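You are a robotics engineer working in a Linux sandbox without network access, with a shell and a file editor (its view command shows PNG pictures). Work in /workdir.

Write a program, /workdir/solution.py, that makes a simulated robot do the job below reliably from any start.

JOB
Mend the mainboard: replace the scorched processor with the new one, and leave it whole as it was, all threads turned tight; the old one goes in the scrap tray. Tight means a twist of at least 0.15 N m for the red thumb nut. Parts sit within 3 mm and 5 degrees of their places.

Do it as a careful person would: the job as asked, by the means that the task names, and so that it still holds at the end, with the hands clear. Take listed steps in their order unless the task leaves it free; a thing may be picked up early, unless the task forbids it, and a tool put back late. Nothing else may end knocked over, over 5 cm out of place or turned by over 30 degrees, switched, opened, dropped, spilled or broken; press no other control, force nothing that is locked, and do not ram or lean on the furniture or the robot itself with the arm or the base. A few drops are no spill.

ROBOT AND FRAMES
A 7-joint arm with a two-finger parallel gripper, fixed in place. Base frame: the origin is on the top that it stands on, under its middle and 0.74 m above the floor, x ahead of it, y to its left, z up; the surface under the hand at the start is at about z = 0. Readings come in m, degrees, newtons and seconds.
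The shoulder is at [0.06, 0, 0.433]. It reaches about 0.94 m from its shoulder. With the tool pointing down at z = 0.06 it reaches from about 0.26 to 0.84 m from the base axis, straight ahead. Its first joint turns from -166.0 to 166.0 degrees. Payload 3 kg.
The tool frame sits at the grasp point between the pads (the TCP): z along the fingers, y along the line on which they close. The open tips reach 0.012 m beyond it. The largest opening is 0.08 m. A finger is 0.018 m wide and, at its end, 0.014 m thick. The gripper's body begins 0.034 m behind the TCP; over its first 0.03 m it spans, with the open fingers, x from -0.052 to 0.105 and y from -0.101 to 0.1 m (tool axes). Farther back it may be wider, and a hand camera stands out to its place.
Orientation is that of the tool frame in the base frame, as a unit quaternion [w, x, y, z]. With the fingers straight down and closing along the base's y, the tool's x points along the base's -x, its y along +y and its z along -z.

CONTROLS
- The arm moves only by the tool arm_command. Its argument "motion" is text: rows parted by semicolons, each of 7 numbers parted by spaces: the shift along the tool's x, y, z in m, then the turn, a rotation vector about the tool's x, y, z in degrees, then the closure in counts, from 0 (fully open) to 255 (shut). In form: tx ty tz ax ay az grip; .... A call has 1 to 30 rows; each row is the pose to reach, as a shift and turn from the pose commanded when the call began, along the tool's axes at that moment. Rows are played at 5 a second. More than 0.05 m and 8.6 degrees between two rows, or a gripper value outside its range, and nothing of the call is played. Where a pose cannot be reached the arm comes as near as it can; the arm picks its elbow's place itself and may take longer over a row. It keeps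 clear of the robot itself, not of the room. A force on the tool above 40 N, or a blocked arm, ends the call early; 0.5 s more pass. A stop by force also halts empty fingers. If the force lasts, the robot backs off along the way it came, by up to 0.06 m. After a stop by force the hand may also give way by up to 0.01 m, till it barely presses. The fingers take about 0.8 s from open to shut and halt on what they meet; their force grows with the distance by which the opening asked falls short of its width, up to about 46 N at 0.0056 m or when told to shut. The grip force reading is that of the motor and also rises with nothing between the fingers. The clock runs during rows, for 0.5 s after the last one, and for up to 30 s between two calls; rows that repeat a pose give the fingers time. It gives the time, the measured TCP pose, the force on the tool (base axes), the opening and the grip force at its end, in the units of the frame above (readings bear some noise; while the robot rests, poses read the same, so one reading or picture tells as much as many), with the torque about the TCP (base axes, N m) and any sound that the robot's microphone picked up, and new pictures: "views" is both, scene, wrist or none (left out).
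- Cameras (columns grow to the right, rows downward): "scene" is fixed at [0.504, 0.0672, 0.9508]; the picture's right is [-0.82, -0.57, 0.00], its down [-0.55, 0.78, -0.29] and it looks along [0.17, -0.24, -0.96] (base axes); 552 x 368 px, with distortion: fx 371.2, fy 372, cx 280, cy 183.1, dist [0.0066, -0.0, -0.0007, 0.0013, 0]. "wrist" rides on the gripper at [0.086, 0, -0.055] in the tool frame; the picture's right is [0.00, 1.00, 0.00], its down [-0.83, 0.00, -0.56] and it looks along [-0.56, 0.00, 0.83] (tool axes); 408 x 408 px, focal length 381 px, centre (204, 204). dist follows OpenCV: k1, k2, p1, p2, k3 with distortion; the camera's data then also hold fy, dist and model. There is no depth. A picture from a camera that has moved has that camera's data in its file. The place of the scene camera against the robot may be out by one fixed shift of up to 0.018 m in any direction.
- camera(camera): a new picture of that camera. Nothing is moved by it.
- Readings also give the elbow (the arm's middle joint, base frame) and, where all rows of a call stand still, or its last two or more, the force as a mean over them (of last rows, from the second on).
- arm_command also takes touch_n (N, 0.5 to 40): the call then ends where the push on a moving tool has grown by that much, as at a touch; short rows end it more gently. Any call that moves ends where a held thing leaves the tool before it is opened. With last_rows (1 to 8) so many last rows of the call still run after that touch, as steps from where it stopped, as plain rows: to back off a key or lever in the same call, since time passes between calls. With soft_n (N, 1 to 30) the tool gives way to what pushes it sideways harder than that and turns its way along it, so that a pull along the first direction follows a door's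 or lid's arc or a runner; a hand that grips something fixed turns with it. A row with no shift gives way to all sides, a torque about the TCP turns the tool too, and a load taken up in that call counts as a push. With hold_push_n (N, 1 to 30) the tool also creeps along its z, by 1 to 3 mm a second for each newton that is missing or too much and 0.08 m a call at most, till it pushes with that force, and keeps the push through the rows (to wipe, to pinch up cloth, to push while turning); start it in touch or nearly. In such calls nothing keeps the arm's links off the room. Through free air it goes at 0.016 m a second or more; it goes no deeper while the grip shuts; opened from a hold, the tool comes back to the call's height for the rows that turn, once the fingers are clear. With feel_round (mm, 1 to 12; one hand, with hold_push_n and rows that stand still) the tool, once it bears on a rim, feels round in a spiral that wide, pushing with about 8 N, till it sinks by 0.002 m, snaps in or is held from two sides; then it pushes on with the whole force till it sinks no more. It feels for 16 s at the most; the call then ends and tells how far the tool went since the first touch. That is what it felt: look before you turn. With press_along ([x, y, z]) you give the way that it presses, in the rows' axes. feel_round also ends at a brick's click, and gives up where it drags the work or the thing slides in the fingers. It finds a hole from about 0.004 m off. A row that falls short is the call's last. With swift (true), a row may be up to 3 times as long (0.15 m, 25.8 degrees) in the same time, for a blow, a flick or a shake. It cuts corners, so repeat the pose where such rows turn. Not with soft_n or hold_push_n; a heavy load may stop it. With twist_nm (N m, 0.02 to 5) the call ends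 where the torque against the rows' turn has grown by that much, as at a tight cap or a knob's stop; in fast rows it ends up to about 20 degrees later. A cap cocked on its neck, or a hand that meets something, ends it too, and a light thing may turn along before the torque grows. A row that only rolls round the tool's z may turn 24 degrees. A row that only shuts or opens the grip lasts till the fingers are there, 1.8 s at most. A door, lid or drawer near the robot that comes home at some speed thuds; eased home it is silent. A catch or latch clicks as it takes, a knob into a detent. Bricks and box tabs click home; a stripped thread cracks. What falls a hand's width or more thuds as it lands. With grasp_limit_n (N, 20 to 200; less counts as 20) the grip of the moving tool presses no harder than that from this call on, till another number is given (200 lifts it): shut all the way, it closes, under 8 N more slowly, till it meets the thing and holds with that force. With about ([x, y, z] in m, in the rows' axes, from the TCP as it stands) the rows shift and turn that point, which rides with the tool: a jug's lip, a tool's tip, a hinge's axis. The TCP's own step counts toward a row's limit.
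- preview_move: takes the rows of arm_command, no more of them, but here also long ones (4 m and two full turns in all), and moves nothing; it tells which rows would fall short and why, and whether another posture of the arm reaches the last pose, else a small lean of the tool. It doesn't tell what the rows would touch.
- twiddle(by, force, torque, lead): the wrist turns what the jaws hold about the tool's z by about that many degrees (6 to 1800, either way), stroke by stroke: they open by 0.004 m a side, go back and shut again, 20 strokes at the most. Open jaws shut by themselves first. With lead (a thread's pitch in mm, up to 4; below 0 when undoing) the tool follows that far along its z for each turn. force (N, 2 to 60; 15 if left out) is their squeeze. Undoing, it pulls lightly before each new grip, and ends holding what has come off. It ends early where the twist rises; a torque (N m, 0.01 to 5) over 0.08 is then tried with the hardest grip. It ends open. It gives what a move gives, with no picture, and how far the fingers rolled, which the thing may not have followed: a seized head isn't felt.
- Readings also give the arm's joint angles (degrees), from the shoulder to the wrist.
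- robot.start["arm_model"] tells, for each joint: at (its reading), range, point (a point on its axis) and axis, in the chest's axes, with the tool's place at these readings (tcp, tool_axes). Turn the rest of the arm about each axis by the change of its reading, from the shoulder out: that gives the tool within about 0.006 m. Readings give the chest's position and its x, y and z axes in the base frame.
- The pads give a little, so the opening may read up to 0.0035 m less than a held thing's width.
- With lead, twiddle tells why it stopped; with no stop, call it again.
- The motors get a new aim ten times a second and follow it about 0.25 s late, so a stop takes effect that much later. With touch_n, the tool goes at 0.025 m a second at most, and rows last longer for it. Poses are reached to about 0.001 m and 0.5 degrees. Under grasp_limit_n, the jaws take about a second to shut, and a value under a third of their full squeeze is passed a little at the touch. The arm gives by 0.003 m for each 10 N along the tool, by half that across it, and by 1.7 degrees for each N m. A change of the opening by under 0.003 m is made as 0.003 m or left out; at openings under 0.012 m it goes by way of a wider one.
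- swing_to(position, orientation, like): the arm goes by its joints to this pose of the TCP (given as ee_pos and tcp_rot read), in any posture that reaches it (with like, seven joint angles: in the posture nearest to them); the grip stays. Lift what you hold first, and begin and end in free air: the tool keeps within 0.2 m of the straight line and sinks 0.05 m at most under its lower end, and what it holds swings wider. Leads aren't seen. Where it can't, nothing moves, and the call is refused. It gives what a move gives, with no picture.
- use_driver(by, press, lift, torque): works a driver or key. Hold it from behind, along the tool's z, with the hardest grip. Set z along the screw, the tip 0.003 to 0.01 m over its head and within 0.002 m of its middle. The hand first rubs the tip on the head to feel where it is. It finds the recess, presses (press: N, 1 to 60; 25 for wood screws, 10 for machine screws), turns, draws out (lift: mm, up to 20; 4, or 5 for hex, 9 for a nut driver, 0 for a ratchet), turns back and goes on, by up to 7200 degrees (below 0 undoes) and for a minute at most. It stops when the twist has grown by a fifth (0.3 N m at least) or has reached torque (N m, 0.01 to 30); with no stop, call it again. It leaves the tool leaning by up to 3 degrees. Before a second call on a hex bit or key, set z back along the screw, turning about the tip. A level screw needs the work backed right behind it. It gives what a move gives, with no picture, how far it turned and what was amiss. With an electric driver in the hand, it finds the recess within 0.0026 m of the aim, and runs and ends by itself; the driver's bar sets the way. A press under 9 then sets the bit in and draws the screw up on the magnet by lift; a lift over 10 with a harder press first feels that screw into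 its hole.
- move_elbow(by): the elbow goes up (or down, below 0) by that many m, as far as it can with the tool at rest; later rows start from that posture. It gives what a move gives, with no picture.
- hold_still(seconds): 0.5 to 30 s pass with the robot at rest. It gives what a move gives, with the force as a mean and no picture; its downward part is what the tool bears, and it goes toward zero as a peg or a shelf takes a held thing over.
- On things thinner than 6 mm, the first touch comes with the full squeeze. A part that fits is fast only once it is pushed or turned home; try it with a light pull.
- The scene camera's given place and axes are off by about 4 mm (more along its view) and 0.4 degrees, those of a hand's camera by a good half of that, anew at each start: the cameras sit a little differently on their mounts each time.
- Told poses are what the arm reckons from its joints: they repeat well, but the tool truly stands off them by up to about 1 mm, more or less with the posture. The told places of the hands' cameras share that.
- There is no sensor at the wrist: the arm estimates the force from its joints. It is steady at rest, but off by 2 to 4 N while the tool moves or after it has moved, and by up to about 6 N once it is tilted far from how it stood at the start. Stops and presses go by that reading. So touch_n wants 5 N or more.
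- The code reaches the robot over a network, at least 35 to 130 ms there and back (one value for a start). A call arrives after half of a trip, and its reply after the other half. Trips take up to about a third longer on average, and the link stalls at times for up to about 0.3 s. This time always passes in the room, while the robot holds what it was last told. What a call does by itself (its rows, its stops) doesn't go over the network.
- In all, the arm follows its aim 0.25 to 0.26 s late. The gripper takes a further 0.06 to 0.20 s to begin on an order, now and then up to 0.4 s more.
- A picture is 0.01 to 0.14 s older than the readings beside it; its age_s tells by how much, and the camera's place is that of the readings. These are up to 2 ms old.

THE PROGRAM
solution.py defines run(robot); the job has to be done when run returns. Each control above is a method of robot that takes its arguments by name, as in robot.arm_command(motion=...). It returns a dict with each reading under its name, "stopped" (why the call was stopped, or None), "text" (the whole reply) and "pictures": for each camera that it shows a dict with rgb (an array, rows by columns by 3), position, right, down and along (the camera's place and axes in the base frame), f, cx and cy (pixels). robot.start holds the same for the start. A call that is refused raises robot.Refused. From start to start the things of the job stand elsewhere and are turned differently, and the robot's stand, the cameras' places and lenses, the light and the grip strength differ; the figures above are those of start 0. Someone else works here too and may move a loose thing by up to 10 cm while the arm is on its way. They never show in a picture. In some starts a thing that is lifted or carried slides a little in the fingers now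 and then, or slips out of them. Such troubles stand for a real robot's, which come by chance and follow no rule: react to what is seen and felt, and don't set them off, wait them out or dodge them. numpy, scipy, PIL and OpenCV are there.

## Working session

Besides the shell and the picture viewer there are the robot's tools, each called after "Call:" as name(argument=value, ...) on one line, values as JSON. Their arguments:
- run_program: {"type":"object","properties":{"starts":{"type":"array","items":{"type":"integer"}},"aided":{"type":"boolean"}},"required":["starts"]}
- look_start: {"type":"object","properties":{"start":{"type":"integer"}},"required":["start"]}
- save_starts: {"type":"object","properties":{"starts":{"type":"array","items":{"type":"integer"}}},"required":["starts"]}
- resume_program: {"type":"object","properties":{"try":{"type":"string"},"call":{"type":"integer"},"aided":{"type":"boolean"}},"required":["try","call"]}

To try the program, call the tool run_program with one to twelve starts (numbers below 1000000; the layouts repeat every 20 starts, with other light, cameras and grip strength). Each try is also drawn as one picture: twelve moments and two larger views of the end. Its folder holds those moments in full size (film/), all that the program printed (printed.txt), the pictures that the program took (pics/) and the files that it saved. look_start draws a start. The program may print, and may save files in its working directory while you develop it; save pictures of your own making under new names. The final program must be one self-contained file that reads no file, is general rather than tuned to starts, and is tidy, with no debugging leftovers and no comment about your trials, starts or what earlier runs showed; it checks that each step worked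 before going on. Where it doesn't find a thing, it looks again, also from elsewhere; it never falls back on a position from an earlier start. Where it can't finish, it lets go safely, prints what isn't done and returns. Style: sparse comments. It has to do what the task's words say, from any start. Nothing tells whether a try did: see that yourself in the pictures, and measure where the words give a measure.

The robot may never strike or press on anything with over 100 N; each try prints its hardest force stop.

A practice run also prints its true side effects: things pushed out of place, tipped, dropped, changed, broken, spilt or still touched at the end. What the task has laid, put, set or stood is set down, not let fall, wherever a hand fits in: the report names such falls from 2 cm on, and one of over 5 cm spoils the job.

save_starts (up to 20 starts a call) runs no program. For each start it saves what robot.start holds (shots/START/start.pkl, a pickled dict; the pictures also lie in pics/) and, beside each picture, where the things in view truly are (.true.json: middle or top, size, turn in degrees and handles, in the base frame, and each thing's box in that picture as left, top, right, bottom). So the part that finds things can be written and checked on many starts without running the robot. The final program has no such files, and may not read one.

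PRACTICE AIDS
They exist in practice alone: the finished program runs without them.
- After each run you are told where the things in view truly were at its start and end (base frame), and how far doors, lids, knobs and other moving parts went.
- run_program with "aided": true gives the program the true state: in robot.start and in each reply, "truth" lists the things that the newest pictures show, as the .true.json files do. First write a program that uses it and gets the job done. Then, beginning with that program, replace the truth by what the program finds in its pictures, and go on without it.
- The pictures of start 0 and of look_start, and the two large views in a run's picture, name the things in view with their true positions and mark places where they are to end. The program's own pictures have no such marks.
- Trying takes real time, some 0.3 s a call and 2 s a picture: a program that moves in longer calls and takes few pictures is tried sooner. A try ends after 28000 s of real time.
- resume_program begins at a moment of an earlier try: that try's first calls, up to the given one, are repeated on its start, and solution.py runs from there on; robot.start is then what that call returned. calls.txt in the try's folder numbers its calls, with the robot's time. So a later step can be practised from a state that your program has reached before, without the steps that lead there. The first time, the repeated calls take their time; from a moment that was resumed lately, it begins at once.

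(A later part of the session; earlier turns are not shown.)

```bash
cd /workdir; cat src/h_bench.py
```

```text
# ---------------------------------------------------------------- keeping track of things

CHIP_SEAT, COOLER_SEAT, NUT_SEAT, NUT_PERCH = 21.7, 26.7, 31.7, 36.0
TRAY_FLOOR, STAND_TOP, TALLEST_LOOSE = 4.0, 15.0, 38.0
NUT_HEAD, NUT_LEAN = (0, 0, 31.5), 82
OVERHEAD = 300

# The levels and leans at which a loose thing is looked for, the likeliest first.
RESTS = {TRAY: [(0, 0)],
         CHIP: [(STAND_TOP, 0), (15, 20), (15, 40)],
         COOLER: [(0, 0), (COOLER_SEAT, 0), (15, 15), (18, 30)],
         NUT: [(0, 0), (10, NUT_LEAN), (22, 0), (50, 0), (10, 28), (18, 55), (40, 110)]}

Hold = namedtuple('Hold', 'widths opening squeeze height slack turns footprint')
NUT_HOLD = Hold((18.5, 23.5), 36, 30, 33.0, 9, range(0, 360, 30), [(-14, 14, -33, 33)])
ENDWISE_HOLD = NUT_HOLD._replace(widths=(34.5, 42), opening=50, height=18.85)
CHIP_HOLD = Hold((27, 39.5), 46, 22, 9.6, 5.5, (-90, 90), [(-20, 20, -38, 38)])
COOLER_HOLD = Hold((49.5, 54.5), 64, 35, 20.0, 13, (0, 180),
                   [(-61, 61, -10, 10), (-27, 27, -27, 27), (-11, 11, -47, 47)])
Way = namedtuple('Way', 'tool hold drawback')


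class Part:
    def __init__(self, name, model, hold=None, seat=None):
        self.name, self.model, self.hold, self.seat = name, model, hold, seat
        self.pose = None
        self.mounted = self.lost = False


def gold_corner_first(views, pose):
    """A processor's pose, turned so that its gold corner lies toward its +x and +y."""
    corner = np.array([(12.5, 12.5, 4.9), (9, 13, 4.9), (13, 9, 4.9), (11, 11, 4.9)])
    poses = [pose.turned(turn) for turn in range(0, 360, 90)]
    gold = np.mean([[view.colours(each(corner)) @ CHANNELS[GOLD] for view in views] for each in poses], (1, 2))
    second, first = np.sort(gold)[-2:]
    if first < second + 12:
        raise Mishap('the gold corner of the processor is not to be seen')
    return poses[gold.argmax()]


def scorched(view, pose):
    middle = view.colours(pose(lattice((-3, -3, 4.9), (3, 3, 4.9), 2)))
    corners = view.colours(pose(lattice((-12.5, -12.5, 4.9), (12.5, 12.5, 4.9), 25)))
    return np.median(middle[:, 1]) < 0.8 * np.median(corners[:, 1])


class Bench:
    """Where the board and its parts are, and how to see that again."""

    def __init__(self, arm):
        self.arm = arm
        self.board, self.tray = Part('mainboard', BOARD), Part('scrap tray', TRAY)
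        self.cooler = Part('cooler', COOLER, COOLER_HOLD, Pose((0, 0, COOLER_SEAT)))
        self.old, self.new = (Part(name + ' processor', CHIP, CHIP_HOLD, Pose((0, 0, CHIP_SEAT)))
                              for name in ('scorched', 'new'))
        self.nuts = [Part(name + ' nut', NUT, NUT_HOLD, Pose((x, 0, NUT_SEAT)))
                     for name, x in (('first', -50), ('second', 50))]
        self.parts = [self.cooler, self.old, self.new] + self.nuts
        self.load = self.grip = self.ground = None

    def pose_of(self, part):
        return self.arm.pose @ self.grip if part is self.load else part.pose

    def boxes(self, but):
        """The parts that may hide one from a camera."""
        return [solid for part in self.parts if part is not but and part.pose
                for solid in part.model.boxes(self.pose_of(part), 3 if part is self.load else 1)]

    def obstacles(self, but):
        return [solid for thing in self.parts + [self.board, self.tray] if thing is not but and thing.pose
                for solid in thing.model.boxes(thing.pose)]

    def set_board(self, pose):
        for part in self.parts:
            if part.mounted:
                part.pose = pose @ (self.board.pose.inv() @ part.pose if part.pose else part.seat)
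        self.board.pose = pose

    def safe_height(self, poses):
        """How high the tool must be at these poses for the hand and its load to pass over everything."""
        local = [underside(self.arm.width)]
        if self.load:
            local += [self.grip(lattice(low, high, 14)) for low, high in self.load.model.solids]
        points = np.array([pose.at_height(0)(np.vstack(local)) for pose in poses])
        tops = np.maximum(skyline(self.obstacles(self.load), points, 6) + 10, TALLEST_LOOSE + 5)
        return (tops - points[..., 2]).max()

    def travel(self, target):
        """Go there no higher than need be, so that a load that slips has no long fall."""
        stride = 25 if self.load else 40
        way = [self.arm.aim] + self.arm.route(target, stride)
        floor = [0] + [self.safe_height([a] + straight(a, b, 10)) for a, b in zip(way, way[1:])] + [0]
        way = [pose.at_height(max(pose.p[2], *floor[i:i + 2])) for i, pose in enumerate(way)]
        way = [self.arm.aim, way[0]] + way + [way[-1], target, target]
        self.arm.follow([pose for a, b in zip(way, way[1:]) for pose in straight(a, b, 1.1 * stride)])

    def gaze(self, point, yaw, height):
        """A picture with the point in its middle; the hand leans to keep the arm at ease."""
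        def aimed(pitch):
            tool = hand((0, 0, height), yaw, pitch)
            eye = tool @ self.arm.camera
            return tool.shifted(point - eye.p + eye.R[:, 2] * eye.p[2] / eye.R[2, 2])

        def strain(pitch):
            wrist = apart(aimed(pitch)((0, 0, -210)), 0)
            return max(REACH[0] + 0.4 * height - wrist, wrist - REACH[1], 0) + 2 * abs(pitch)

        tool = aimed(min(range(-20, 31, 5), key=strain))
        if height < OVERHEAD and self.ground.danger(tool(underside(self.arm.width))) > height / 3:
            return self.gaze(point, yaw, OVERHEAD)
        self.arm.raise_elbow()
        self.travel(tool)
        return self.arm.view()

    def wide_views(self, centre, heights=(370,)):
        ahead = flat(centre * [1, 1, 0], bearing(centre))
        for height in (190, 370) if self.load else heights:
            yield self.gaze(ahead.p, ahead.yaw, height)
        for shift, turn in (((0, 0, 0), -70), ((0, 0, 0), 90), ((-80, 0, 0), 0), ((0, 100, 0), 35),
                            ((0, -100, 0), -20), ((100, 0, 0), 0)):
            yield self.gaze(ahead(shift), ahead.yaw + turn, OVERHEAD)

    def scout(self):
        """Places where the board may be, before anything is known of it."""
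        if self.arm.aim.p[2] < 360:
            self.arm.go(self.arm.aim.at_height(370))
        for heading in (None, 0, -35, 35, -70, 70):
            if heading is not None:
                self.arm.go(hand(flat((0, 0, 370), heading)((380, 0, 0)), heading))
            for camera in ('scene', 'wrist'):
                for match in search(self.arm.view(camera), BOARD, count=5):
                    if match.score > LIKELY and apart(match.pose.p, 0) < REACH[1] + 30:
                        yield match.pose.p

    def survey(self):
        """Find the board, and learn from it how the camera sits on the hand."""
        for place in self.scout():
            matches = search(next(self.wide_views(place)), BOARD, count=2)
            if matches and matches[0].score > SURE:
                break
        else:
            raise Stuck('the mainboard is nowhere to be seen')
        for part in self.parts:
            part.mounted = part is not self.new
        self.set_board(matches[0].pose)
        views = [matches[0].fits[0].view]
        for turn, height in ((115, 120), (35, 140), (-45, 110), (-120, 140)):
            self.travel(hand(self.board.pose.raised(height).p, bearing(place) + WRIST_MIDDLE + turn))
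            views.append(self.arm.view())
        for _ in range(2):
            matches = [hunt([view], BOARD, self.board.pose, (5, 5, 5, 1, 1, 2), self.boxes(self.board))
                       for view in views]
            fits = [match.fits[0] for match in matches if match.score > CERTAIN]
            if len(fits) < 4:
                raise Mishap('the board was not seen from all sides')
            mount, pose = solve_mount(fits)
            self.set_board(flat(pose.p, pose.yaw))
            for view in views:
                view.remount(mount)
        if any(apart(fit.pose.p, pose.p) > 1.5 for fit in fits[1:]):
            raise Mishap('the pictures of the board do not agree')
        self.arm.mount = mount

    def watch_board(self, view):
        """Measure the board in a picture; tell whether it still is about where it was."""
        before = self.board.pose
        match = hunt([view], BOARD, before, (3, 3, 0, 0, 0, 2), self.boxes(self.board))
        if match.score > SURE:
            self.set_board(flat(match.pose.p, match.pose.yaw))
            return apart(match.pose.p, before.p) < 6
        for wide in self.wide_views(before.p):
            for match in search(wide, BOARD, before.p[2], boxes=self.boxes(self.board), count=3):
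                if match.score > SURE:
                    self.set_board(match.pose.at_height(before.p[2]))
                    return False
        raise Stuck('the mainboard is nowhere to be seen')

    def over_board(self, tool):
        """Bring the tool to a pose in the board's frame, and measure the board from there."""
        for _ in range(4):
            self.travel(self.board.pose @ tool)
            view = self.arm.view()
            if self.watch_board(view):
                return view
            tool = tool.raised(15)
        raise Mishap('the board could not be measured')

    def seated(self, part, view):
        """Whether a part sits in its seat, the right way round; if not, it counts as lost."""
        seat = self.board.pose @ part.seat
        match = track([view], part.model, seat, (2, 2, 1, 2, 2, 2), self.boxes(part), 5)
        known = match.score > LIKELY and match.pose.tilt < 3 and self.identify(part, match)
        off = seat.step_to(part.pose)
        part.mounted = known and np.linalg.norm(off[:3]) < 2.2 and abs(off[5]) < 3
        part.lost = not part.mounted
        if part.mounted:
            part.pose = seat
        return part.mounted

    def candidates(self, part, view):
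        """What may be the part in a picture, leaving out its twin where that is known to be."""
        model, matches = part.model, []
        twins = [self.pose_of(other)(model.middle) for other in self.parts
                 if other is not part and other.model is model and other.pose]
        for level, lean in RESTS[model]:
            matches += [match for match in search(view, model, level, lean)
                        if match.score > POSSIBLE and REACH[0] - 60 < apart(match.pose.p, 0) < REACH[1] + 80
                        and all(view.gap(match.pose(model.middle), twin) > 10 for twin in twins)]
            if any(match.score > CERTAIN for match in matches):
                break
        return ranked(matches)

    def sightings(self, part):
        """Matches that may be a loose thing, each from a wide picture and, for its height, a nearer one."""
        model = part.model
        views = self.wide_views(part.pose.p, (190, 370)) if part.pose else self.wide_views(self.board.pose.p)
        for view in views:
            matches = self.candidates(part, view)
            while matches and model is not TRAY:
                place = matches[0].pose(model.middle)
                alike = [view.gap(match.pose(model.middle), place) < model.radius + 5 for match in matches]
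                side = self.gaze(place, bearing(place) - 60, 150)
                yield best(cross_bearing(match, side, model, self.boxes(part)) for match in compress(matches, alike))
                matches = list(compress(matches, np.invert(alike)))
            yield from matches

    def measure(self, part, yaw_for, earlier=()):
        height = part.hold.height + 55 if part.hold else 60 if self.load else 110
        self.travel(hand(part.pose.raised(height).p, yaw_for(part.pose)))
        freedom = LOOSE if earlier or part.pose.tilt > 1 else (4, 4, 0, 0, 0, 4)
        match = hunt([*earlier, self.arm.view()], part.model, part.pose, freedom, self.boxes(part))
        return match.fits[-1].score > SURE and self.identify(part, match)

    def locate(self, part, yaw_for):
        """Measure a loose thing from close above, the hand at the yaw that suits its pose."""
        if part.pose and not part.lost and self.measure(part, yaw_for):
            return
        for sighting in self.sightings(part):
            if sighting.fits[-1].score > LIKELY and self.identify(part, sighting) \
                    and self.measure(part, yaw_for, [fit.view for fit in sighting.fits[1:]]):
                part.lost = False
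                return
        raise Stuck(f'the {part.name} is nowhere to be seen')

    def identify(self, part, match):
        """Take a match for the part, the right way round, unless it is the other processor."""
        pose, views = match.pose, [fit.view for fit in match.fits]
        bench = self.board.pose.p[2]
        if pose.tilt < 5:
            pose = flat(pose.p, pose.yaw).at_height(bench if pose.p[2] < bench + 2 else pose.p[2])
        if part.model is CHIP:
            if any(scorched(view, pose) for view in views) != (part is self.old):
                return False
            pose = gold_corner_first(views, pose)
        elif part is self.cooler and abs(wrap(pose.yaw - part.pose.yaw)) > 90:
            pose = pose.turned(180)
        part.pose = pose
        return True

    def watch_load(self, view):
        """Measure where the held part sits in the fingers; it may have slid or swung there.

        One picture tells little of the distance, so the simplest change that fits it is believed.
        """
        def fit(slide, freedom, doubt):
            guess = (view.tool @ self.grip).raised(-slide)
            match = track([view], self.load.model, guess, freedom, reach=6, frame=view.tool)
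            drift = apart(match.pose.p, guess.p)
            return match._replace(score=match.score - doubt - np.clip(0.1 * (drift - 1.3), 0, 0.1))

        depth = 0.05 if self.load.model is NUT else 0.4
        matches = [fit(0, (1.5, 1.5, depth, 0.1, 0.1, 1), 0)]
        if matches[0].score < 0.85:
            matches += [fit(slide, (depth, 1.5, 2, 0.1, 0.1, 1), 0.04) for slide in range(2, 17, 2)]
            matches += [fit(slide, (3, 1.5, 2, 0.3, 3, 1), 0.1) for slide in range(-4, 17, 2)]
        match = best(matches)
        if match.score > POSSIBLE:
            self.grip = view.tool.inv() @ match.pose
```

```bash
cd /workdir; cat src/i_job.py
```

```text
# ---------------------------------------------------------------- the job

PITCH, TIGHT = 0.7, 0.15


def fallen(part, pose):
    return part.model is NUT and pose.tilt > 25


def ways_to_hold(part):
    """Poses of the tool in a part's frame; some only serve to get it out of a tight spot."""
    pose, hold = part.pose, part.hold
    if fallen(part, pose):
        head, middle = pose([NUT_HEAD, (0, 0, ENDWISE_HOLD.height)])
        for turn, pitch, roll in product((0, 180), range(-20, 41, 10), range(-12, 13, 6)):
            tool = hand(head, bearing(pose.p - head) + turn, pitch) @ Pose((0, 0, -6))
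            yield Way(flat((0, 0, 0), roll) @ pose.inv() @ tool, hold, 0.1 * abs(pitch) + 0.4 * abs(roll))
        for turn, pitch in product((-90, 90), range(-45, 46, 15)) if abs(pose.tilt - 90) < 15 else ():
            tool = hand(middle, bearing(pose.p - head) + turn, pitch) @ Pose((0, 0, -6))
            yield Way(pose.inv() @ tool, ENDWISE_HOLD, 30 + 0.05 * abs(pitch))
        return
    for turn in hold.turns:
        yield Way(hand((0, 0, hold.height), turn), hold, 0.01 * abs(wrap(turn)))
    if part.model is CHIP and not part.mounted:
        for turn, pitch, slide in product(range(0, 360, 90), (-15, 0, 15), range(-12, 13, 4)):
            tool = flat((0, 0, hold.height), turn) @ hand((slide, 0, 0), 0, pitch)
            yield Way(tool, hold, 40 + abs(slide))


def likeness(tool, other):
    """1 for the same grip, falling to 0 as place, closing line and slant differ."""
    closing, slant = np.linalg.norm(np.cross(tool.R.T[1:], other.R.T[1:]), axis=1)
    return np.exp(-(np.linalg.norm(tool.p - other.p) / 12) ** 2 - (closing / 0.5) ** 2 - (slant / 0.8) ** 2)


class Job(Bench):
    def __init__(self, arm):
        super().__init__(arm)
        self.spots, self.tight_heights, self.failed_grips = {}, {}, []

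    def plan_parking(self, part):
        """Look for bare bench for a part, leaving room for the cooler."""
        self.ground = Ground([next(self.wide_views(self.board.pose.p))], self.board.pose)
        if part is not self.cooler and self.cooler.mounted:
            self.choose_spot(self.cooler)
        self.spots[part] = self.choose_spot(part)

    def choose_spot(self, part):
        studs = [self.board.pose(nut.seat.p) for nut in self.nuts if part in self.nuts and nut is not part]
        near = flat(self.board.pose(part.seat.p), self.board.pose.yaw)
        spot = self.ground.spot(part.hold.footprint, near, studs)
        if spot is None:
            raise Stuck(f'there is no room on the bench for the {part.name}')
        self.ground.reserve(spot, np.add(part.hold.footprint, (-5, 5, -15, 15)))
        return spot

    def way_to_hold(self, part, destination=None):
        """The way that leaves room for the hand, and for the wrist both here and at the destination."""
        def cost(way):
            tool = part.pose @ way.tool
            points = tool(underside(way.hold.opening))
            crowding = sum(max(0, (skyline(obstacles, points, margin) - points[:, 2]).max()) for margin in (1, 4))
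            strain = max(abs(wrist_turn(at.p, (at @ way.tool).yaw)) for at in (part.pose, destination or part.pose))
            return (5 * max(strain, WRIST_PLAY) + 5 * round(crowding) + self.ground.danger(points) + way.drawback
                    + sum(150 * likeness(tool, failed) for failed in self.failed_grips))

        obstacles = self.obstacles(part)
        return min(ways_to_hold(part), key=cost)

    def close_on(self, part, tool, hold):
        """Bring the open fingers down round a part."""
        self.arm.jaws(hold.opening)
        above = tool @ Pose((0, 0, -50))
        if abs(wrap(above.yaw - self.arm.yaw)) > 5 or apart(above.p, self.arm.aim.p) > 4:
            self.travel(above)
        else:
            self.arm.go(above, 10)
        touch = self.arm.feel(tool)
        if touch is not None and touch > hold.slack:
            self.arm.go(above, 10)
            raise Mishap(f'the hand met something beside the {part.name}')
        if touch is not None:
            self.arm.rise(0.4)

    def take(self, part, hold):
        self.arm.grasp(hold.squeeze)
        if not hold.widths[0] < self.arm.width < hold.widths[1]:
            self.arm.jaws(hold.opening)
            raise Mishap(f'the fingers did not get the {part.name}')
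        self.load, self.grip = part, self.arm.pose.inv() @ part.pose
        self.grip.p[1] -= self.grip((0, 0, hold.height))[1]
        was_mounted, part.mounted, start = part.mounted, False, self.arm.aim
        if self.arm.rise(15, 2.5, touch_n=12):
            self.arm.go(start, 2.5, touch_n=12)
            self.release()
            part.mounted = was_mounted
            raise Mishap(f'the {part.name} does not come free')

    def pick(self, part, destination=None):
        def tool():
            return self.way_to_hold(part, destination).tool

        self.arm.jaws(part.hold.opening)
        if part.mounted:
            self.seated(part, self.over_board((part.seat @ tool()).raised(55)))
        if not part.mounted:
            self.locate(part, lambda pose: (pose @ tool()).yaw)
        way = self.way_to_hold(part, destination)
        self.failed_grips.append(part.pose @ way.tool)
        self.close_on(part, part.pose @ way.tool, way.hold)
        self.take(part, way.hold)
        self.failed_grips.clear()

    def get_hold_of(self, part, destination=None):
        """Have a part in the fingers, and a nut upright there."""
        for _ in range(4):
            if self.load is not part:
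                self.park()
                self.pick(part, destination)
            if not fallen(part, hand((0, 0, 0)) @ self.grip):
                return
            self.stand_up(part)
        raise Stuck(f'the {part.name} could not be stood up')

    def crosswise(self, turn):
        """The hand's turn against the board: this one, or the opposite where the wrist needs it."""
        return handy_yaw(self.board.pose.p, self.board.pose.yaw + turn) - self.board.pose.yaw

    def stand_up(self, nut):
        """Lay a fallen nut along the cooler's fins, take it anew at a slant, and stand it there."""
        self.seated(self.cooler, self.over_board(hand((0, 0, 110), self.crosswise(90))))
        top, yaw = self.cooler.pose(COOLER.middle), self.board.pose.yaw + self.crosswise(90)
        if self.arm.width > NUT_HOLD.opening - 5:
            lying = hand((0, 0, 0), self.board.pose.yaw + self.crosswise(0)) @ self.grip
            self.set_down(lying.shifted(top + (0, 0, 10) - lying(NUT.middle)))
            nut.lost = True
            return self.release()
        lean, pitch = (-NUT_LEAN, -28) if self.grip.R[0, 2] > 0 else (NUT_LEAN, 54)
        tipped = flat(top + (0, 0, 9.1), yaw) @ Pose(R=rot('y', lean))
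        self.set_down(tipped @ self.upright((0, 0, -14), 0))
        self.release(opening=26, lift=0)
        head = nut.pose(NUT_HEAD) + (0, 0, 2.5)
        swing = straight(Pose(head, self.arm.aim.R), hand(head, yaw, pitch), 10)
        self.arm.follow([pose @ Pose((0, 0, -4)) for pose in swing], touch_n=10)
        self.take(nut, NUT_HOLD)
        self.set_down(self.upright(top, yaw))
        self.release()

    def upright(self, point, yaw):
        """The load's pose when it stands at that point with the hand at that yaw."""
        return flat(point, yaw - self.grip.inv().yaw)

    def set_down(self, place):
        """Lower the load till it is felt to rest on a surface."""
        self.travel((place @ self.grip.inv()).raised(max(43 - place.p[2], 25)))
        self.watch_load(self.arm.view())
        tool = place @ self.grip.inv()
        hover = tool.at_height(self.arm.aim.p[2])
        self.arm.go(hover)
        touch = self.arm.feel(tool, beyond=8)
        if touch is None or touch > 10:
            self.arm.go(hover)
            raise Mishap(f'the {self.load.name} found no footing where it was to be set down')
        self.load.pose = Pose(self.pose_of(self.load).p, place.R).at_height(place.p[2])

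    def release(self, opening=None, lift=35):
        part, self.load = self.load, None
        self.arm.jaws(opening or max(part.hold.opening, self.arm.width + 8))
        if lift:
            self.arm.rise(lift, 10)

    def park(self):
        part = self.load
        if not part:
            return
        if apart(self.ground.centre, self.board.pose.p) > 15:
            self.plan_parking(part)
        spot = self.spots.pop(part, None) or self.choose_spot(part)
        self.set_down(self.upright(spot.p, spot.yaw))
        self.spots[part] = spot
        self.release()

    def held_squarely(self):
        way = self.grip.inv()
        skew = min(abs(wrap(way.yaw - turn)) for turn in self.load.hold.turns)
        return way.tilt > 172 and skew < 20 and apart(way.p, 0) < 3

    def insert(self, seat, entry):
        """Lower the load into its seat on the board; it begins to enter that much higher."""
        part = self.load
        for shift in (0, 0, 0.7, -0.7, 1.4, -1.4):
            if not self.held_squarely():
                break
            self.watch_load(self.over_board((seat @ self.grip.inv()).raised(entry + 24)))
            tool = self.board.pose @ seat @ self.grip.inv()
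            tool = tool.shifted(rot('z', tool.yaw) @ (shift, 0, 0))
            self.arm.go(tool.raised(entry + 10), 5)
            touch = self.arm.feel(tool, beyond=5)
            if touch is not None and touch < 2:
                part.pose, part.mounted = self.board.pose @ seat, True
                return self.release()
            self.arm.rise(12, 3)
        self.park()
        raise Mishap(f'the {part.name} needs a new grip')

    def confirm_seated(self, part):
        if not self.seated(part, self.over_board(part.seat @ hand((0, 0, 75), self.crosswise(-90)))):
            raise Mishap(f'the {part.name} does not sit right')

    def engage(self, nut, lead_room=0.0):
        """Centre the open fingers round a nut on its stud; tell how high it sits."""
        self.arm.jaws(NUT_HOLD.opening)
        turn = bearing(nut.pose.p) + 30 - self.board.pose.yaw
        view = self.over_board(hand(nut.seat.raised(90).p, turn))
        match = best(track([view], NUT, self.board.pose @ nut.seat.raised(up), (0.1, 0.1, 3, 0, 0, 0),
                           self.boxes(nut), 6) for up in (0, 3, 6))
        if match.score < LIKELY:
            nut.mounted, nut.lost = False, True
            raise Mishap(f'the {nut.name} is not on its stud')
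        height = match.pose.p[2] - self.board.pose.p[2]
        nut.pose = self.board.pose @ nut.seat.at_height(height)
        self.tight_heights.setdefault(nut, height)
        level = max(68.3, height + 32.5 + lead_room)
        self.close_on(nut, self.board.pose @ hand(nut.seat.at_height(level).p, turn), NUT_HOLD)
        return height

    def remove_nut(self, nut):
        if nut not in self.spots:
            self.plan_parking(nut)
        for _ in range(8):
            if not nut.mounted:
                break
            self.engage(nut)
            hang = self.arm.pose.p[2] - nut.pose.p[2]
            self.arm.twiddle(by=-1800, lead=-PITCH, force=25)
            if self.arm.closure == 255 and self.arm.pose.p[2] - hang > NUT_PERCH:
                nut.pose = flat(self.arm.pose.raised(-hang).p, self.arm.yaw)
                self.take(nut, NUT_HOLD)
        else:
            raise Stuck(f'the {nut.name} does not come off')
        self.get_hold_of(nut)
        self.park()

    def remove_cooler(self):
        if self.cooler.mounted:
            self.plan_parking(self.cooler)
        self.get_hold_of(self.cooler)
        self.park()

    def over_tray(self, pose):
        return handy_yaw(pose.p, wrap(pose.yaw + 90, 180))

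    def in_tray(self):
        self.locate(self.tray, self.over_tray)
        if self.old.mounted or self.load is self.old:
            return False
        self.locate(self.old, lambda pose: self.over_tray(self.tray.pose))
        place = self.tray.pose.inv() @ self.old.pose
        corners = place(lattice(*CHIP.solids[1], 1e3))
        return (np.abs(corners[:, :2]) < (44, 36.5)).all() and corners[:, 2].min() < TRAY_FLOOR + 4

    def scrap_old(self):
        for _ in range(3):
            if self.in_tray():
                return
            self.get_hold_of(self.old)
            self.locate(self.tray, self.over_tray)
            floor = self.tray.pose.raised(TRAY_FLOOR)
            self.set_down(self.upright(floor.p, self.over_tray(floor)))
            self.release()
        raise Mishap('the scorched processor does not lie in the tray')

    def fit(self, part, entry):
        if not part.mounted:
            self.get_hold_of(part, self.board.pose)
            self.insert(part.seat, entry)
        self.confirm_seated(part)

    def fit_nut(self, nut):
        """Put a nut on its stud and run it down to just short of the cooler."""
        if not nut.mounted:
            self.get_hold_of(nut)
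            if not self.cooler.mounted:
                self.fit(self.cooler, 12)
                self.get_hold_of(nut)
            turn = bearing(self.board.pose.p) + 30 - self.board.pose.yaw
            self.insert(self.upright(nut.seat.at_height(NUT_PERCH).p, turn), 5)
        for tries in range(8):
            height = self.engage(nut, 4)
            turns = (height - self.tight_heights[nut] - 0.2) / PITCH
            if turns < 0.5:
                return
            if tries == 2 and turns > 5:
                nut.mounted = False
                raise Mishap(f'the {nut.name} does not catch its thread')
            if self.arm.twiddle(by=min(1800, 360 * turns), lead=PITCH, force=20, torque=0.08) and turns < 2:
                return
        raise Stuck(f'the {nut.name} does not run down its stud')

    def nip_up(self, nut):
        """Turn a nut on; tell whether the wrist felt the full twist in two strokes."""
        if self.engage(nut) > self.tight_heights[nut] + 2 * PITCH:
            self.fit_nut(nut)
            return False
        firm = 0
        for _ in range(6):
            firm += self.arm.wring(NUT_HOLD.width + 8) >= TIGHT
            if firm == 2:
                return True
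        return False

    def tighten(self):
        """Take the nuts in turn till each has been found tight twice."""
        found = dict.fromkeys(self.nuts, 0)
        for nut in self.nuts * 6:
            if not nut.mounted:
                self.fit_nut(nut)
            if found[nut] < 2:
                found[nut] += self.nip_up(nut)
        if min(found.values()) < 2:
            raise Stuck('the full twist was not felt at both nuts')

    def inspect(self):
        self.scrap_old()
        self.confirm_seated(self.cooler)

    def steps(self):
        first, second = self.nuts
        return [('find the mainboard', self.survey),
                ('take off the first nut', lambda: self.remove_nut(first)),
                ('take off the second nut', lambda: self.remove_nut(second)),
                ('lift off the cooler', self.remove_cooler),
                ('put the scorched processor in the scrap tray', self.scrap_old),
                ('seat the new processor', lambda: self.fit(self.new, 5.5)),
                ('put the cooler back', lambda: self.fit(self.cooler, 12)),
                ('screw on the first nut', lambda: self.fit_nut(first)),
                ('screw on the second nut', lambda: self.fit_nut(second)),
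                ('tighten both nuts', self.tighten),
                ('look the work over', self.inspect)]

    def recover(self):
        """Take note of a lost load, and get the arm ready to go on."""
        if self.load and not self.arm.held_width:
            part, self.load = self.load, None
            part.pose, part.lost = self.arm.pose @ self.grip, True
        if not self.load and self.arm.closure == 255:
            self.arm.jaws(max(self.arm.width + 8, NUT_HOLD.opening))
        self.arm.untangle()

    def attempt(self, step, tries=12):
        for _ in range(tries):
            try:
                self.recover()
                return step()
            except (Mishap, self.arm.robot.Refused) as mishap:
                print('Mishap:', mishap)
        raise Stuck('it went wrong too often')

    def let_go(self):
        """Lower whatever is still held till it rests on something, and open the fingers."""
        if self.load:
            self.arm.feel(self.arm.aim.at_height(10))
            self.release()

    def clear_hand(self):
        self.arm.rise(max(250 - self.arm.aim.p[2], 10))

    def withdraw(self):
        for action in (self.park, self.let_go, self.clear_hand):
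            with suppress(Stuck):
                self.attempt(action, tries=2)


def run(robot):
    job = Job(Arm(robot))
    steps = job.steps()
    try:
        while steps:
            job.attempt(steps[0][1])
            print('Done:', steps.pop(0)[0])
    except Stuck as reason:
        print(f'Stopped: {reason}. Not done:', '; '.join(name for name, _ in steps))
    finally:
        job.withdraw()
```

```bash
cd /workdir; cat src/a_geometry.py src/b_pictures.py src/c_edges.py src/d_models.py
```

```text
"""Replace the scorched processor on the mainboard.

The parts are known by their shapes. Their edges are fitted to the pictures before
every pick and every placement, and each step is checked by touch and by sight.
"""
from collections import namedtuple
from contextlib import suppress
from itertools import compress, product

import cv2
import numpy as np
from scipy.spatial.transform import Rotation

MM = 1e-3


# ---------------------------------------------------------------- geometry

def rot(axis, degrees):
    return Rotation.from_euler(axis, degrees, degrees=True).as_matrix()


def unit(v):
    v = np.asarray(v, float)
    return v / (np.linalg.norm(v, axis=-1, keepdims=True) + 1e-12)


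def wrap(angle, period=360.0):
    return (angle + period / 2) % period - period / 2


class Pose:
    """A rigid frame; all lengths in this program are millimetres."""

    def __init__(self, p=(0, 0, 0), R=None):
        self.p = np.array(p, float)
        self.R = np.eye(3) if R is None else R

    def __matmul__(self, other):
        return Pose(self.p + self.R @ other.p, self.R @ other.R)

    def __call__(self, points):
        return np.asarray(points, float) @ self.R.T + self.p

    def inv(self):
        return Pose(-self.R.T @ self.p, self.R.T)

    def nudged(self, step):
        return self @ Pose(step[:3], Rotation.from_rotvec(step[3:6], degrees=True).as_matrix())

    def step_to(self, other):
        rel = self.inv() @ other
        return np.r_[rel.p, Rotation.from_matrix(rel.R).as_rotvec(degrees=True)]

    def shifted(self, by):
        return Pose(self.p + by, self.R)

    def raised(self, by):
        return self.shifted((0, 0, by))

    def turned(self, degrees):
        return Pose(self.p, self.R @ rot('z', degrees))

    def at_height(self, z):
        return Pose([self.p[0], self.p[1], z], self.R)

    @property
    def yaw(self):
        return np.degrees(np.arctan2(-self.R[0, 1], self.R[1, 1]))

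    @property
    def tilt(self):
        return np.degrees(np.arccos(np.clip(self.R[2, 2], -1, 1)))


def flat(p, yaw=0.0):
    return Pose(p, rot('z', yaw))


def hand(p, yaw=0.0, pitch=0.0):
    """Tool pose, fingers down; a positive pitch lifts the camera's side."""
    return Pose(p, rot('z', yaw) @ rot('y', 180 + pitch))


def bearing(p):
    return np.degrees(np.arctan2(p[1], p[0]))


def apart(a, b):
    return np.linalg.norm(np.subtract(a, b)[..., :2], axis=-1)


def box(pose, low, high):
    return pose, np.array(low, float), np.array(high, float)


def straight(start, target, stride, turn=None):
    """Poses at even steps from just after start up to target."""
    turn = wrap(target.yaw - start.yaw) if turn is None else turn
    lean = Rotation.from_matrix((rot('z', turn) @ start.R).T @ target.R).as_rotvec(degrees=True)
    way = target.p - start.p
    count = int(max(np.linalg.norm(way) / stride, (abs(turn) + np.linalg.norm(lean)) / 8)) + 1
    return [Pose(start.p + k * way, rot('z', k * turn) @ start.R).nudged(np.r_[0, 0, 0, k * lean])
            for k in np.linspace(0, 1, count + 1)[1:]]


def lattice(low, high, spacing):
    axes = [np.linspace(a, b, int(np.ceil((b - a) / spacing)) + 1) for a, b in zip(low, high)]
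    return np.stack(np.meshgrid(*axes), -1).reshape(-1, 3)


def skyline(boxes, points, margin):
    """The height of the tallest box under or near each point."""
    tops = np.zeros(points.shape[:-1])
    for pose, low, high in boxes:
        back = flat(pose.p * [1, 1, 0], pose.yaw).inv()
        corners, xy = back(pose(lattice(low, high, 1e3))), back(points)[..., :2]
        over = (xy > corners[:, :2].min(0) - margin) & (xy < corners[:, :2].max(0) + margin)
        tops = np.maximum(tops, over.all(-1) * corners[:, 2].max())
    return tops


def hidden(eye, points, boxes):
    """Which points lie behind one of the boxes, seen from the eye."""
    out = np.zeros(len(points), bool)
    for pose, low, high in boxes:
        back = pose.inv()
        origin = back(eye)
        way = back(points) - origin
        way[np.abs(way) < 1e-9] = 1e-9
        a, b = (low - origin) / way, (high - origin) / way
        enter, leave = np.minimum(a, b).max(1), np.maximum(a, b).min(1)
        out |= (enter < leave) & (leave > 0) & (enter < 1 - 1.5 / np.linalg.norm(way, axis=1))
    return out


# ---------------------------------------------------------------- pictures

LIGHT, BLUE, RED, GREEN, GOLD, BLACK, ANY = range(7)
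CHANNELS = np.array([[.33, .34, .33], [-.8, -.2, 1], [1, -.6, -.4], [-1.2, 1.4, -.2],
                     [.6, .4, -1], [0, -.3, -.9], [0, 0, 0]], np.float32)
HUES = {BLUE: (217, 20, 0.42), RED: (0, 13, 0.5), GREEN: (155, 35, 0.25), GOLD: (48, 15, 0.45)}


class View:
    def __init__(self, picture, mount=np.zeros(6), camera=None, width=None):
        self.rgb = np.asarray(picture['rgb'], np.float32)
        self.smooth = cv2.GaussianBlur(self.rgb, (0, 0), 0.7)
        u, _, vt = np.linalg.svd(np.array([picture[k] for k in ('right', 'down', 'along')]).T)
        self.told = Pose(np.array(picture['position']) / MM, u @ vt)
        self.focal = np.array([picture['f'], picture.get('fy', picture['f'])])
        self.centre = np.array([picture['cx'], picture['cy']]) - 0.5
        self.dist = picture.get('dist')
        self.tool, self.fingers = None, []
        if camera:
            tool = self.tool = self.told @ camera.inv()
            gap = width / 2 - 2
            self.fingers = [box(tool, (-11, gap, -40), (11, gap + 19, 14)),
                            box(tool, (-11, -gap - 19, -40), (11, -gap, 14)),
                            box(tool, (-13, gap, -40), (13, gap + 32, -4)),
                            box(tool, (-13, -gap - 32, -40), (13, -gap, -4))]
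        self.remount(mount)

    def remount(self, mount):
        self.eye = self.told.nudged(mount)

    def project(self, points):
        local = (np.asarray(points, float) - self.eye.p) @ self.eye.R
        xy = local[..., :2] / np.maximum(local[..., 2:], 1.0)
        if self.dist is not None:
            k1, k2, p1, p2, k3 = self.dist
            x, y = xy[..., 0], xy[..., 1]
            r2 = np.minimum(x * x + y * y, 1.5)
            gain = 1 + r2 * (k1 + r2 * (k2 + r2 * k3))
            xy = np.stack([x * gain + 2 * p1 * x * y + p2 * (r2 + 2 * x * x),
                           y * gain + 2 * p2 * x * y + p1 * (r2 + 2 * y * y)], -1)
        return xy * self.focal + self.centre

    def sees(self, points, boxes=(), margin=4):
        uv = self.project(points)
        inside = ((uv > margin) & (uv < np.array(self.rgb.shape[1::-1]) - 1 - margin)).all(-1)
        behind = hidden(self.eye.p, np.reshape(points, (-1, 3)), list(boxes) + self.fingers)
        return inside & ~behind.reshape(inside.shape)

    def gap(self, point, other):
        """How far beside the line of sight to a point another one lies."""
        return np.linalg.norm(np.cross(other - self.eye.p, unit(point - self.eye.p)))

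    def sample(self, uv, image=None):
        uv = np.clip(uv, -1e4, 1e4).astype(np.float32)
        return cv2.remap(self.smooth if image is None else image, uv[..., 0], uv[..., 1],
                         cv2.INTER_CUBIC if image is None else cv2.INTER_LINEAR,
                         borderMode=cv2.BORDER_REPLICATE)

    def colours(self, points):
        return self.sample(self.project(points)[None])[0]

    def paint(self, channel):
        """Where the picture has a part's colour; for LIGHT, where it is ribbed like bare fins."""
        dimmest = self.smooth.min(2)
        white = np.median(self.smooth[dimmest >= np.percentile(dimmest, 75)], 0) + 1
        balanced = self.smooth * np.clip(white.mean() / white, 0.75, 1.35)
        hue, saturation, value = cv2.split(cv2.cvtColor(balanced, cv2.COLOR_RGB2HSV))
        if channel == LIGHT:
            grey = np.log(value + 20)
            ribs = (np.abs(grey - cv2.GaussianBlur(grey, (0, 0), 2)) > 0.04) & (saturation < 0.3)
            return np.float32(cv2.GaussianBlur(np.float32(ribs), (0, 0), 6) > 0.6)
        middle, spread, least = HUES[channel]
        return np.float32((np.abs(wrap(hue - middle)) < spread) & (saturation > least) & (value > 25))


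def grid(centre, half, cell):
    steps = np.arange(-half, half + cell / 2, cell)
    x, y = np.meshgrid(steps, steps)
    return np.stack([x, y, 0 * x], -1) + centre


def disc(radius):
    return cv2.getStructuringElement(cv2.MORPH_ELLIPSE, (2 * radius + 1, 2 * radius + 1))


# ---------------------------------------------------------------- edge models

def line(a, b, inward, channel, count=None, spacing=2.0):
    """Edge samples as rows: point, tangent, way to the channel's high side, channel, facing."""
    a, b = np.array(a, float), np.array(b, float)
    count = count or max(2, int(np.linalg.norm(b - a) / spacing) - 1)
    along = np.linspace(0, 1, count + 2)[1:-1, None]
    return np.hstack([a + along * (b - a),
                      np.tile(np.r_[unit(b - a), unit(inward), channel, 0], (count, 1))])


def outline(corners, z, channel, spacing=2.0, sign=1):
    corners = np.array([(x, y, z) for x, y in corners], float)
    return np.vstack([line(a, b, sign * (corners.mean(0) - (a + b) / 2), channel, spacing=spacing)
                      for a, b in zip(corners, np.roll(corners, -1, 0))])


def rectangle(x0, x1, y0, y1, z, channel, spacing=2.0, sign=1):
    return outline([(x0, y0), (x1, y0), (x1, y1), (x0, y1)], z, channel, spacing, sign)


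def arc(centre, radius, angles, channel):
    out = np.stack([np.cos(angles), np.sin(angles), 0 * angles], 1)
    return np.hstack([np.array(centre) + radius * out, np.cross([0, 0, 1], out), -out,
                      np.tile([channel, 0], (len(angles), 1))])


def circle(centre, radius, channel, count=12):
    return arc(centre, radius, np.linspace(0, 2 * np.pi, count, endpoint=False), channel)


def facing(edges, side):
    """Keep edges to the near (-1) or far (1) side of their block."""
    return np.c_[edges[:, :10], np.full(len(edges), side)]


def block(x0, x1, y0, y1, z0, z1, channel, spacing=2.0):
    return np.vstack([facing(rectangle(x0, x1, y0, y1, z0, channel, spacing), -1),
                      facing(rectangle(x0, x1, y0, y1, z1, channel, spacing), 1)])


class Model:
    """A part's edges and solid boxes, with the patch of colour that gives it away."""

    def __init__(self, edges, solids, colour, middle, radius, period):
        self.table = np.vstack(edges) if edges else None
        self.solids, self.period = solids, period
        self.colour, self.middle, self.radius = colour, np.array(middle, float), radius
        self.grain = max(1.4, radius / 24)

    def edges(self, eye):
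        points = self.table[:, :3]
        side = ((eye - points) * self.table[:, 6:9]).sum(1)
        return self.table[(side * self.table[:, 10] >= 0) & ~hidden(eye, points, self.boxes(Pose()))]

    def boxes(self, pose, grow=0.0):
        return [box(pose, np.subtract(low, grow), np.add(high, grow)) for low, high in self.solids]


class Turned(Model):
    """A red stack of cylinders (radius, from z, to z), known by its silhouette."""

    def __init__(self, steps, **looks):
        super().__init__([], [((-r, -r, z0), (r, r, z1)) for r, z0, z1 in steps], RED, **looks)
        self.steps = steps

    def outlines(self, eye):
        rows, bearing = [], np.arctan2(eye[1], eye[0])
        for r, z0, z1 in self.steps:
            for z in (z0, z1):
                rim = circle((0, 0, z), r, RED, 40)
                rim[:, 6:9] = unit([0, 0, (z0 + z1) / 2] - rim[:, :3])
                rows.append(rim)
            spread = np.arccos(min(1, r / max(np.hypot(*eye[:2]), 1e-6)))
            for angle in (bearing - spread, bearing + spread):
                x, y = r * np.cos(angle), r * np.sin(angle)
                rows.append(line((x, y, z0), (x, y, z1), (-x, -y, 0), RED, 10))
        return np.vstack(rows)

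    def edges(self, eye):
        rows = self.outlines(eye)
        way = rows[:, :3] - eye + 1e-9
        nearest = -(way[:, :2] @ eye[:2]) / (way[:, :2] ** 2).sum(1)
        clear = np.ones(len(rows), bool)
        for r, z0, z1 in self.steps:
            a, b = (z0 + 0.03 - eye[2]) / way[:, 2], (z1 - 0.03 - eye[2]) / way[:, 2]
            along = np.clip(nearest, np.minimum(a, b), np.maximum(a, b))
            clear &= np.linalg.norm(eye[:2] + along[:, None] * way[:, :2], axis=1) > r - 0.03
        return rows[clear]


# ---------------------------------------------------------------- the parts

def board_model():
    ports = [(-44, -28), (-15, 7), (15, 29), (35, 49)]
    edges = [rectangle(-70, 70, -62, 78, 13.6, BLUE, 4),
             outline([(37.4, 40), (37.4, 21.75), (19.2, 40)], 13.6, LIGHT, 1.5),
             facing(line((-50, 57, 13.6), (50, 57, 13.6), (0, 1, 0), BLACK, 24), -1),
             facing(line((-50, 57, 20.1), (50, 57, 20.1), (0, 1, 0), BLACK, 24), 1)]
    edges += [block(x - 6, x + 6, 34.2, 46.2, 13.6, 15.2, BLACK, 1.5) for x in (-54, 54)]
    edges += [circle((x, -35, 21.7), 3.07, LIGHT, 10) for x in range(-30, 31, 10)]
    edges += [rectangle(a, b, -60.8, -45, 25.6, LIGHT, 2.5) for a, b in ports]
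    solids = [((a, -60.8, 13), (b, -45, 25.5)) for a, b in ports]
    solids += [((x - 4, -4, 13), (x + 4, 4, 41)) for x in (-50, 50)]
    solids += [((-69, -61, 0), (69, 77, 13)), ((-50, 57, 13), (50, 72, 20)),
               ((-22, -22, 13), (22, 22, 21)), ((-33, -38, 13), (33, -32, 21))]
    solids += [((x, y, 13), (x + 12, y + 12, 27)) for x, y in product((-23, 11), repeat=2)]
    return Model(edges, solids, BLUE, middle=(0, 8, 13.6), radius=70, period=360)


def cooler_model():
    top, strap, side = 27.24, 4.72, 26.0
    edges = []
    for s in (-1, 1):
        edges += [line((x, -side, top), (x, side, top), (s, 0, 0), LIGHT, 3)
                  for x in 4.22 * np.arange(-6, 7) - s * 0.82]
        edges += [facing(line((s * 60, -9, z), (s * 60, 9, z), (-s, 0, 0), ANY, 14), face)
                  for z, face in ((4.6, -1), (strap, 1))]
        edges += [facing(circle((s * 50, 0, z), 3.35, ANY, 20), face)
                  for z, face in ((5.5, -1), (4.07, 1))]
        for t in (-1, 1):
            edges += [line((s * 27, t * 9.08, strap), (s * 60, t * 9.08, strap), (0, -t, 0), ANY, 18),
                      line((s * side, t * side, strap), (s * side, t * side, top), (0, -t, 0), ANY, 12),
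                      line((s * side, t * 10, strap), (s * side, t * side, strap), (0, 0, 1), ANY, 8)]
    return Model(edges, [((-25.5, -25.5, 4), (25.5, 25.5, 27)), ((-59, -8.5, 3), (59, 8.5, 3.9))],
                 LIGHT, middle=(0, 0, top), radius=28, period=180)


def tray_model():
    sides = [((s, -0.75, 1), (s, 0.75, 1)) for s in (-1, 1)]
    sides += [((-0.8, s, 1), (0.8, s, 1)) for s in (-1, 1)]
    edges = [facing(line(np.multiply(a, size), np.multiply(b, size), -np.add(a, b) * [1, 1, 0],
                         GOLD, 20), face)
             for size, face in (((43.84, 36.2, 0), -1), ((44.8, 37.4, 22), 1)) for a, b in sides]
    return Model(edges, [((-43, -35.5, 1), (43, 35.5, 21.5))], GOLD, middle=(0, 0, 11), radius=42, period=180)


BOARD, COOLER, TRAY = board_model(), cooler_model(), tray_model()
NUT = Turned([(7.25, 0, 12), (5, 12, 25), (10.7, 25, 37.7)], middle=(0, 0, 24), radius=11, period=1)
CHIP = Model([block(-18.75, 18.75, -18.75, 18.75, 0.46, 1.74, GREEN, 1.5),
              rectangle(-15.08, 15.08, -15.08, 15.08, 4.92, ANY, 1.2)],
             [((-15, -15, 1), (15, 15, 4.9)), ((-18.5, -18.5, 0.6), (18.5, 18.5, 1.6))],
             GREEN, middle=(0, 0, 2), radius=21, period=90)
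```

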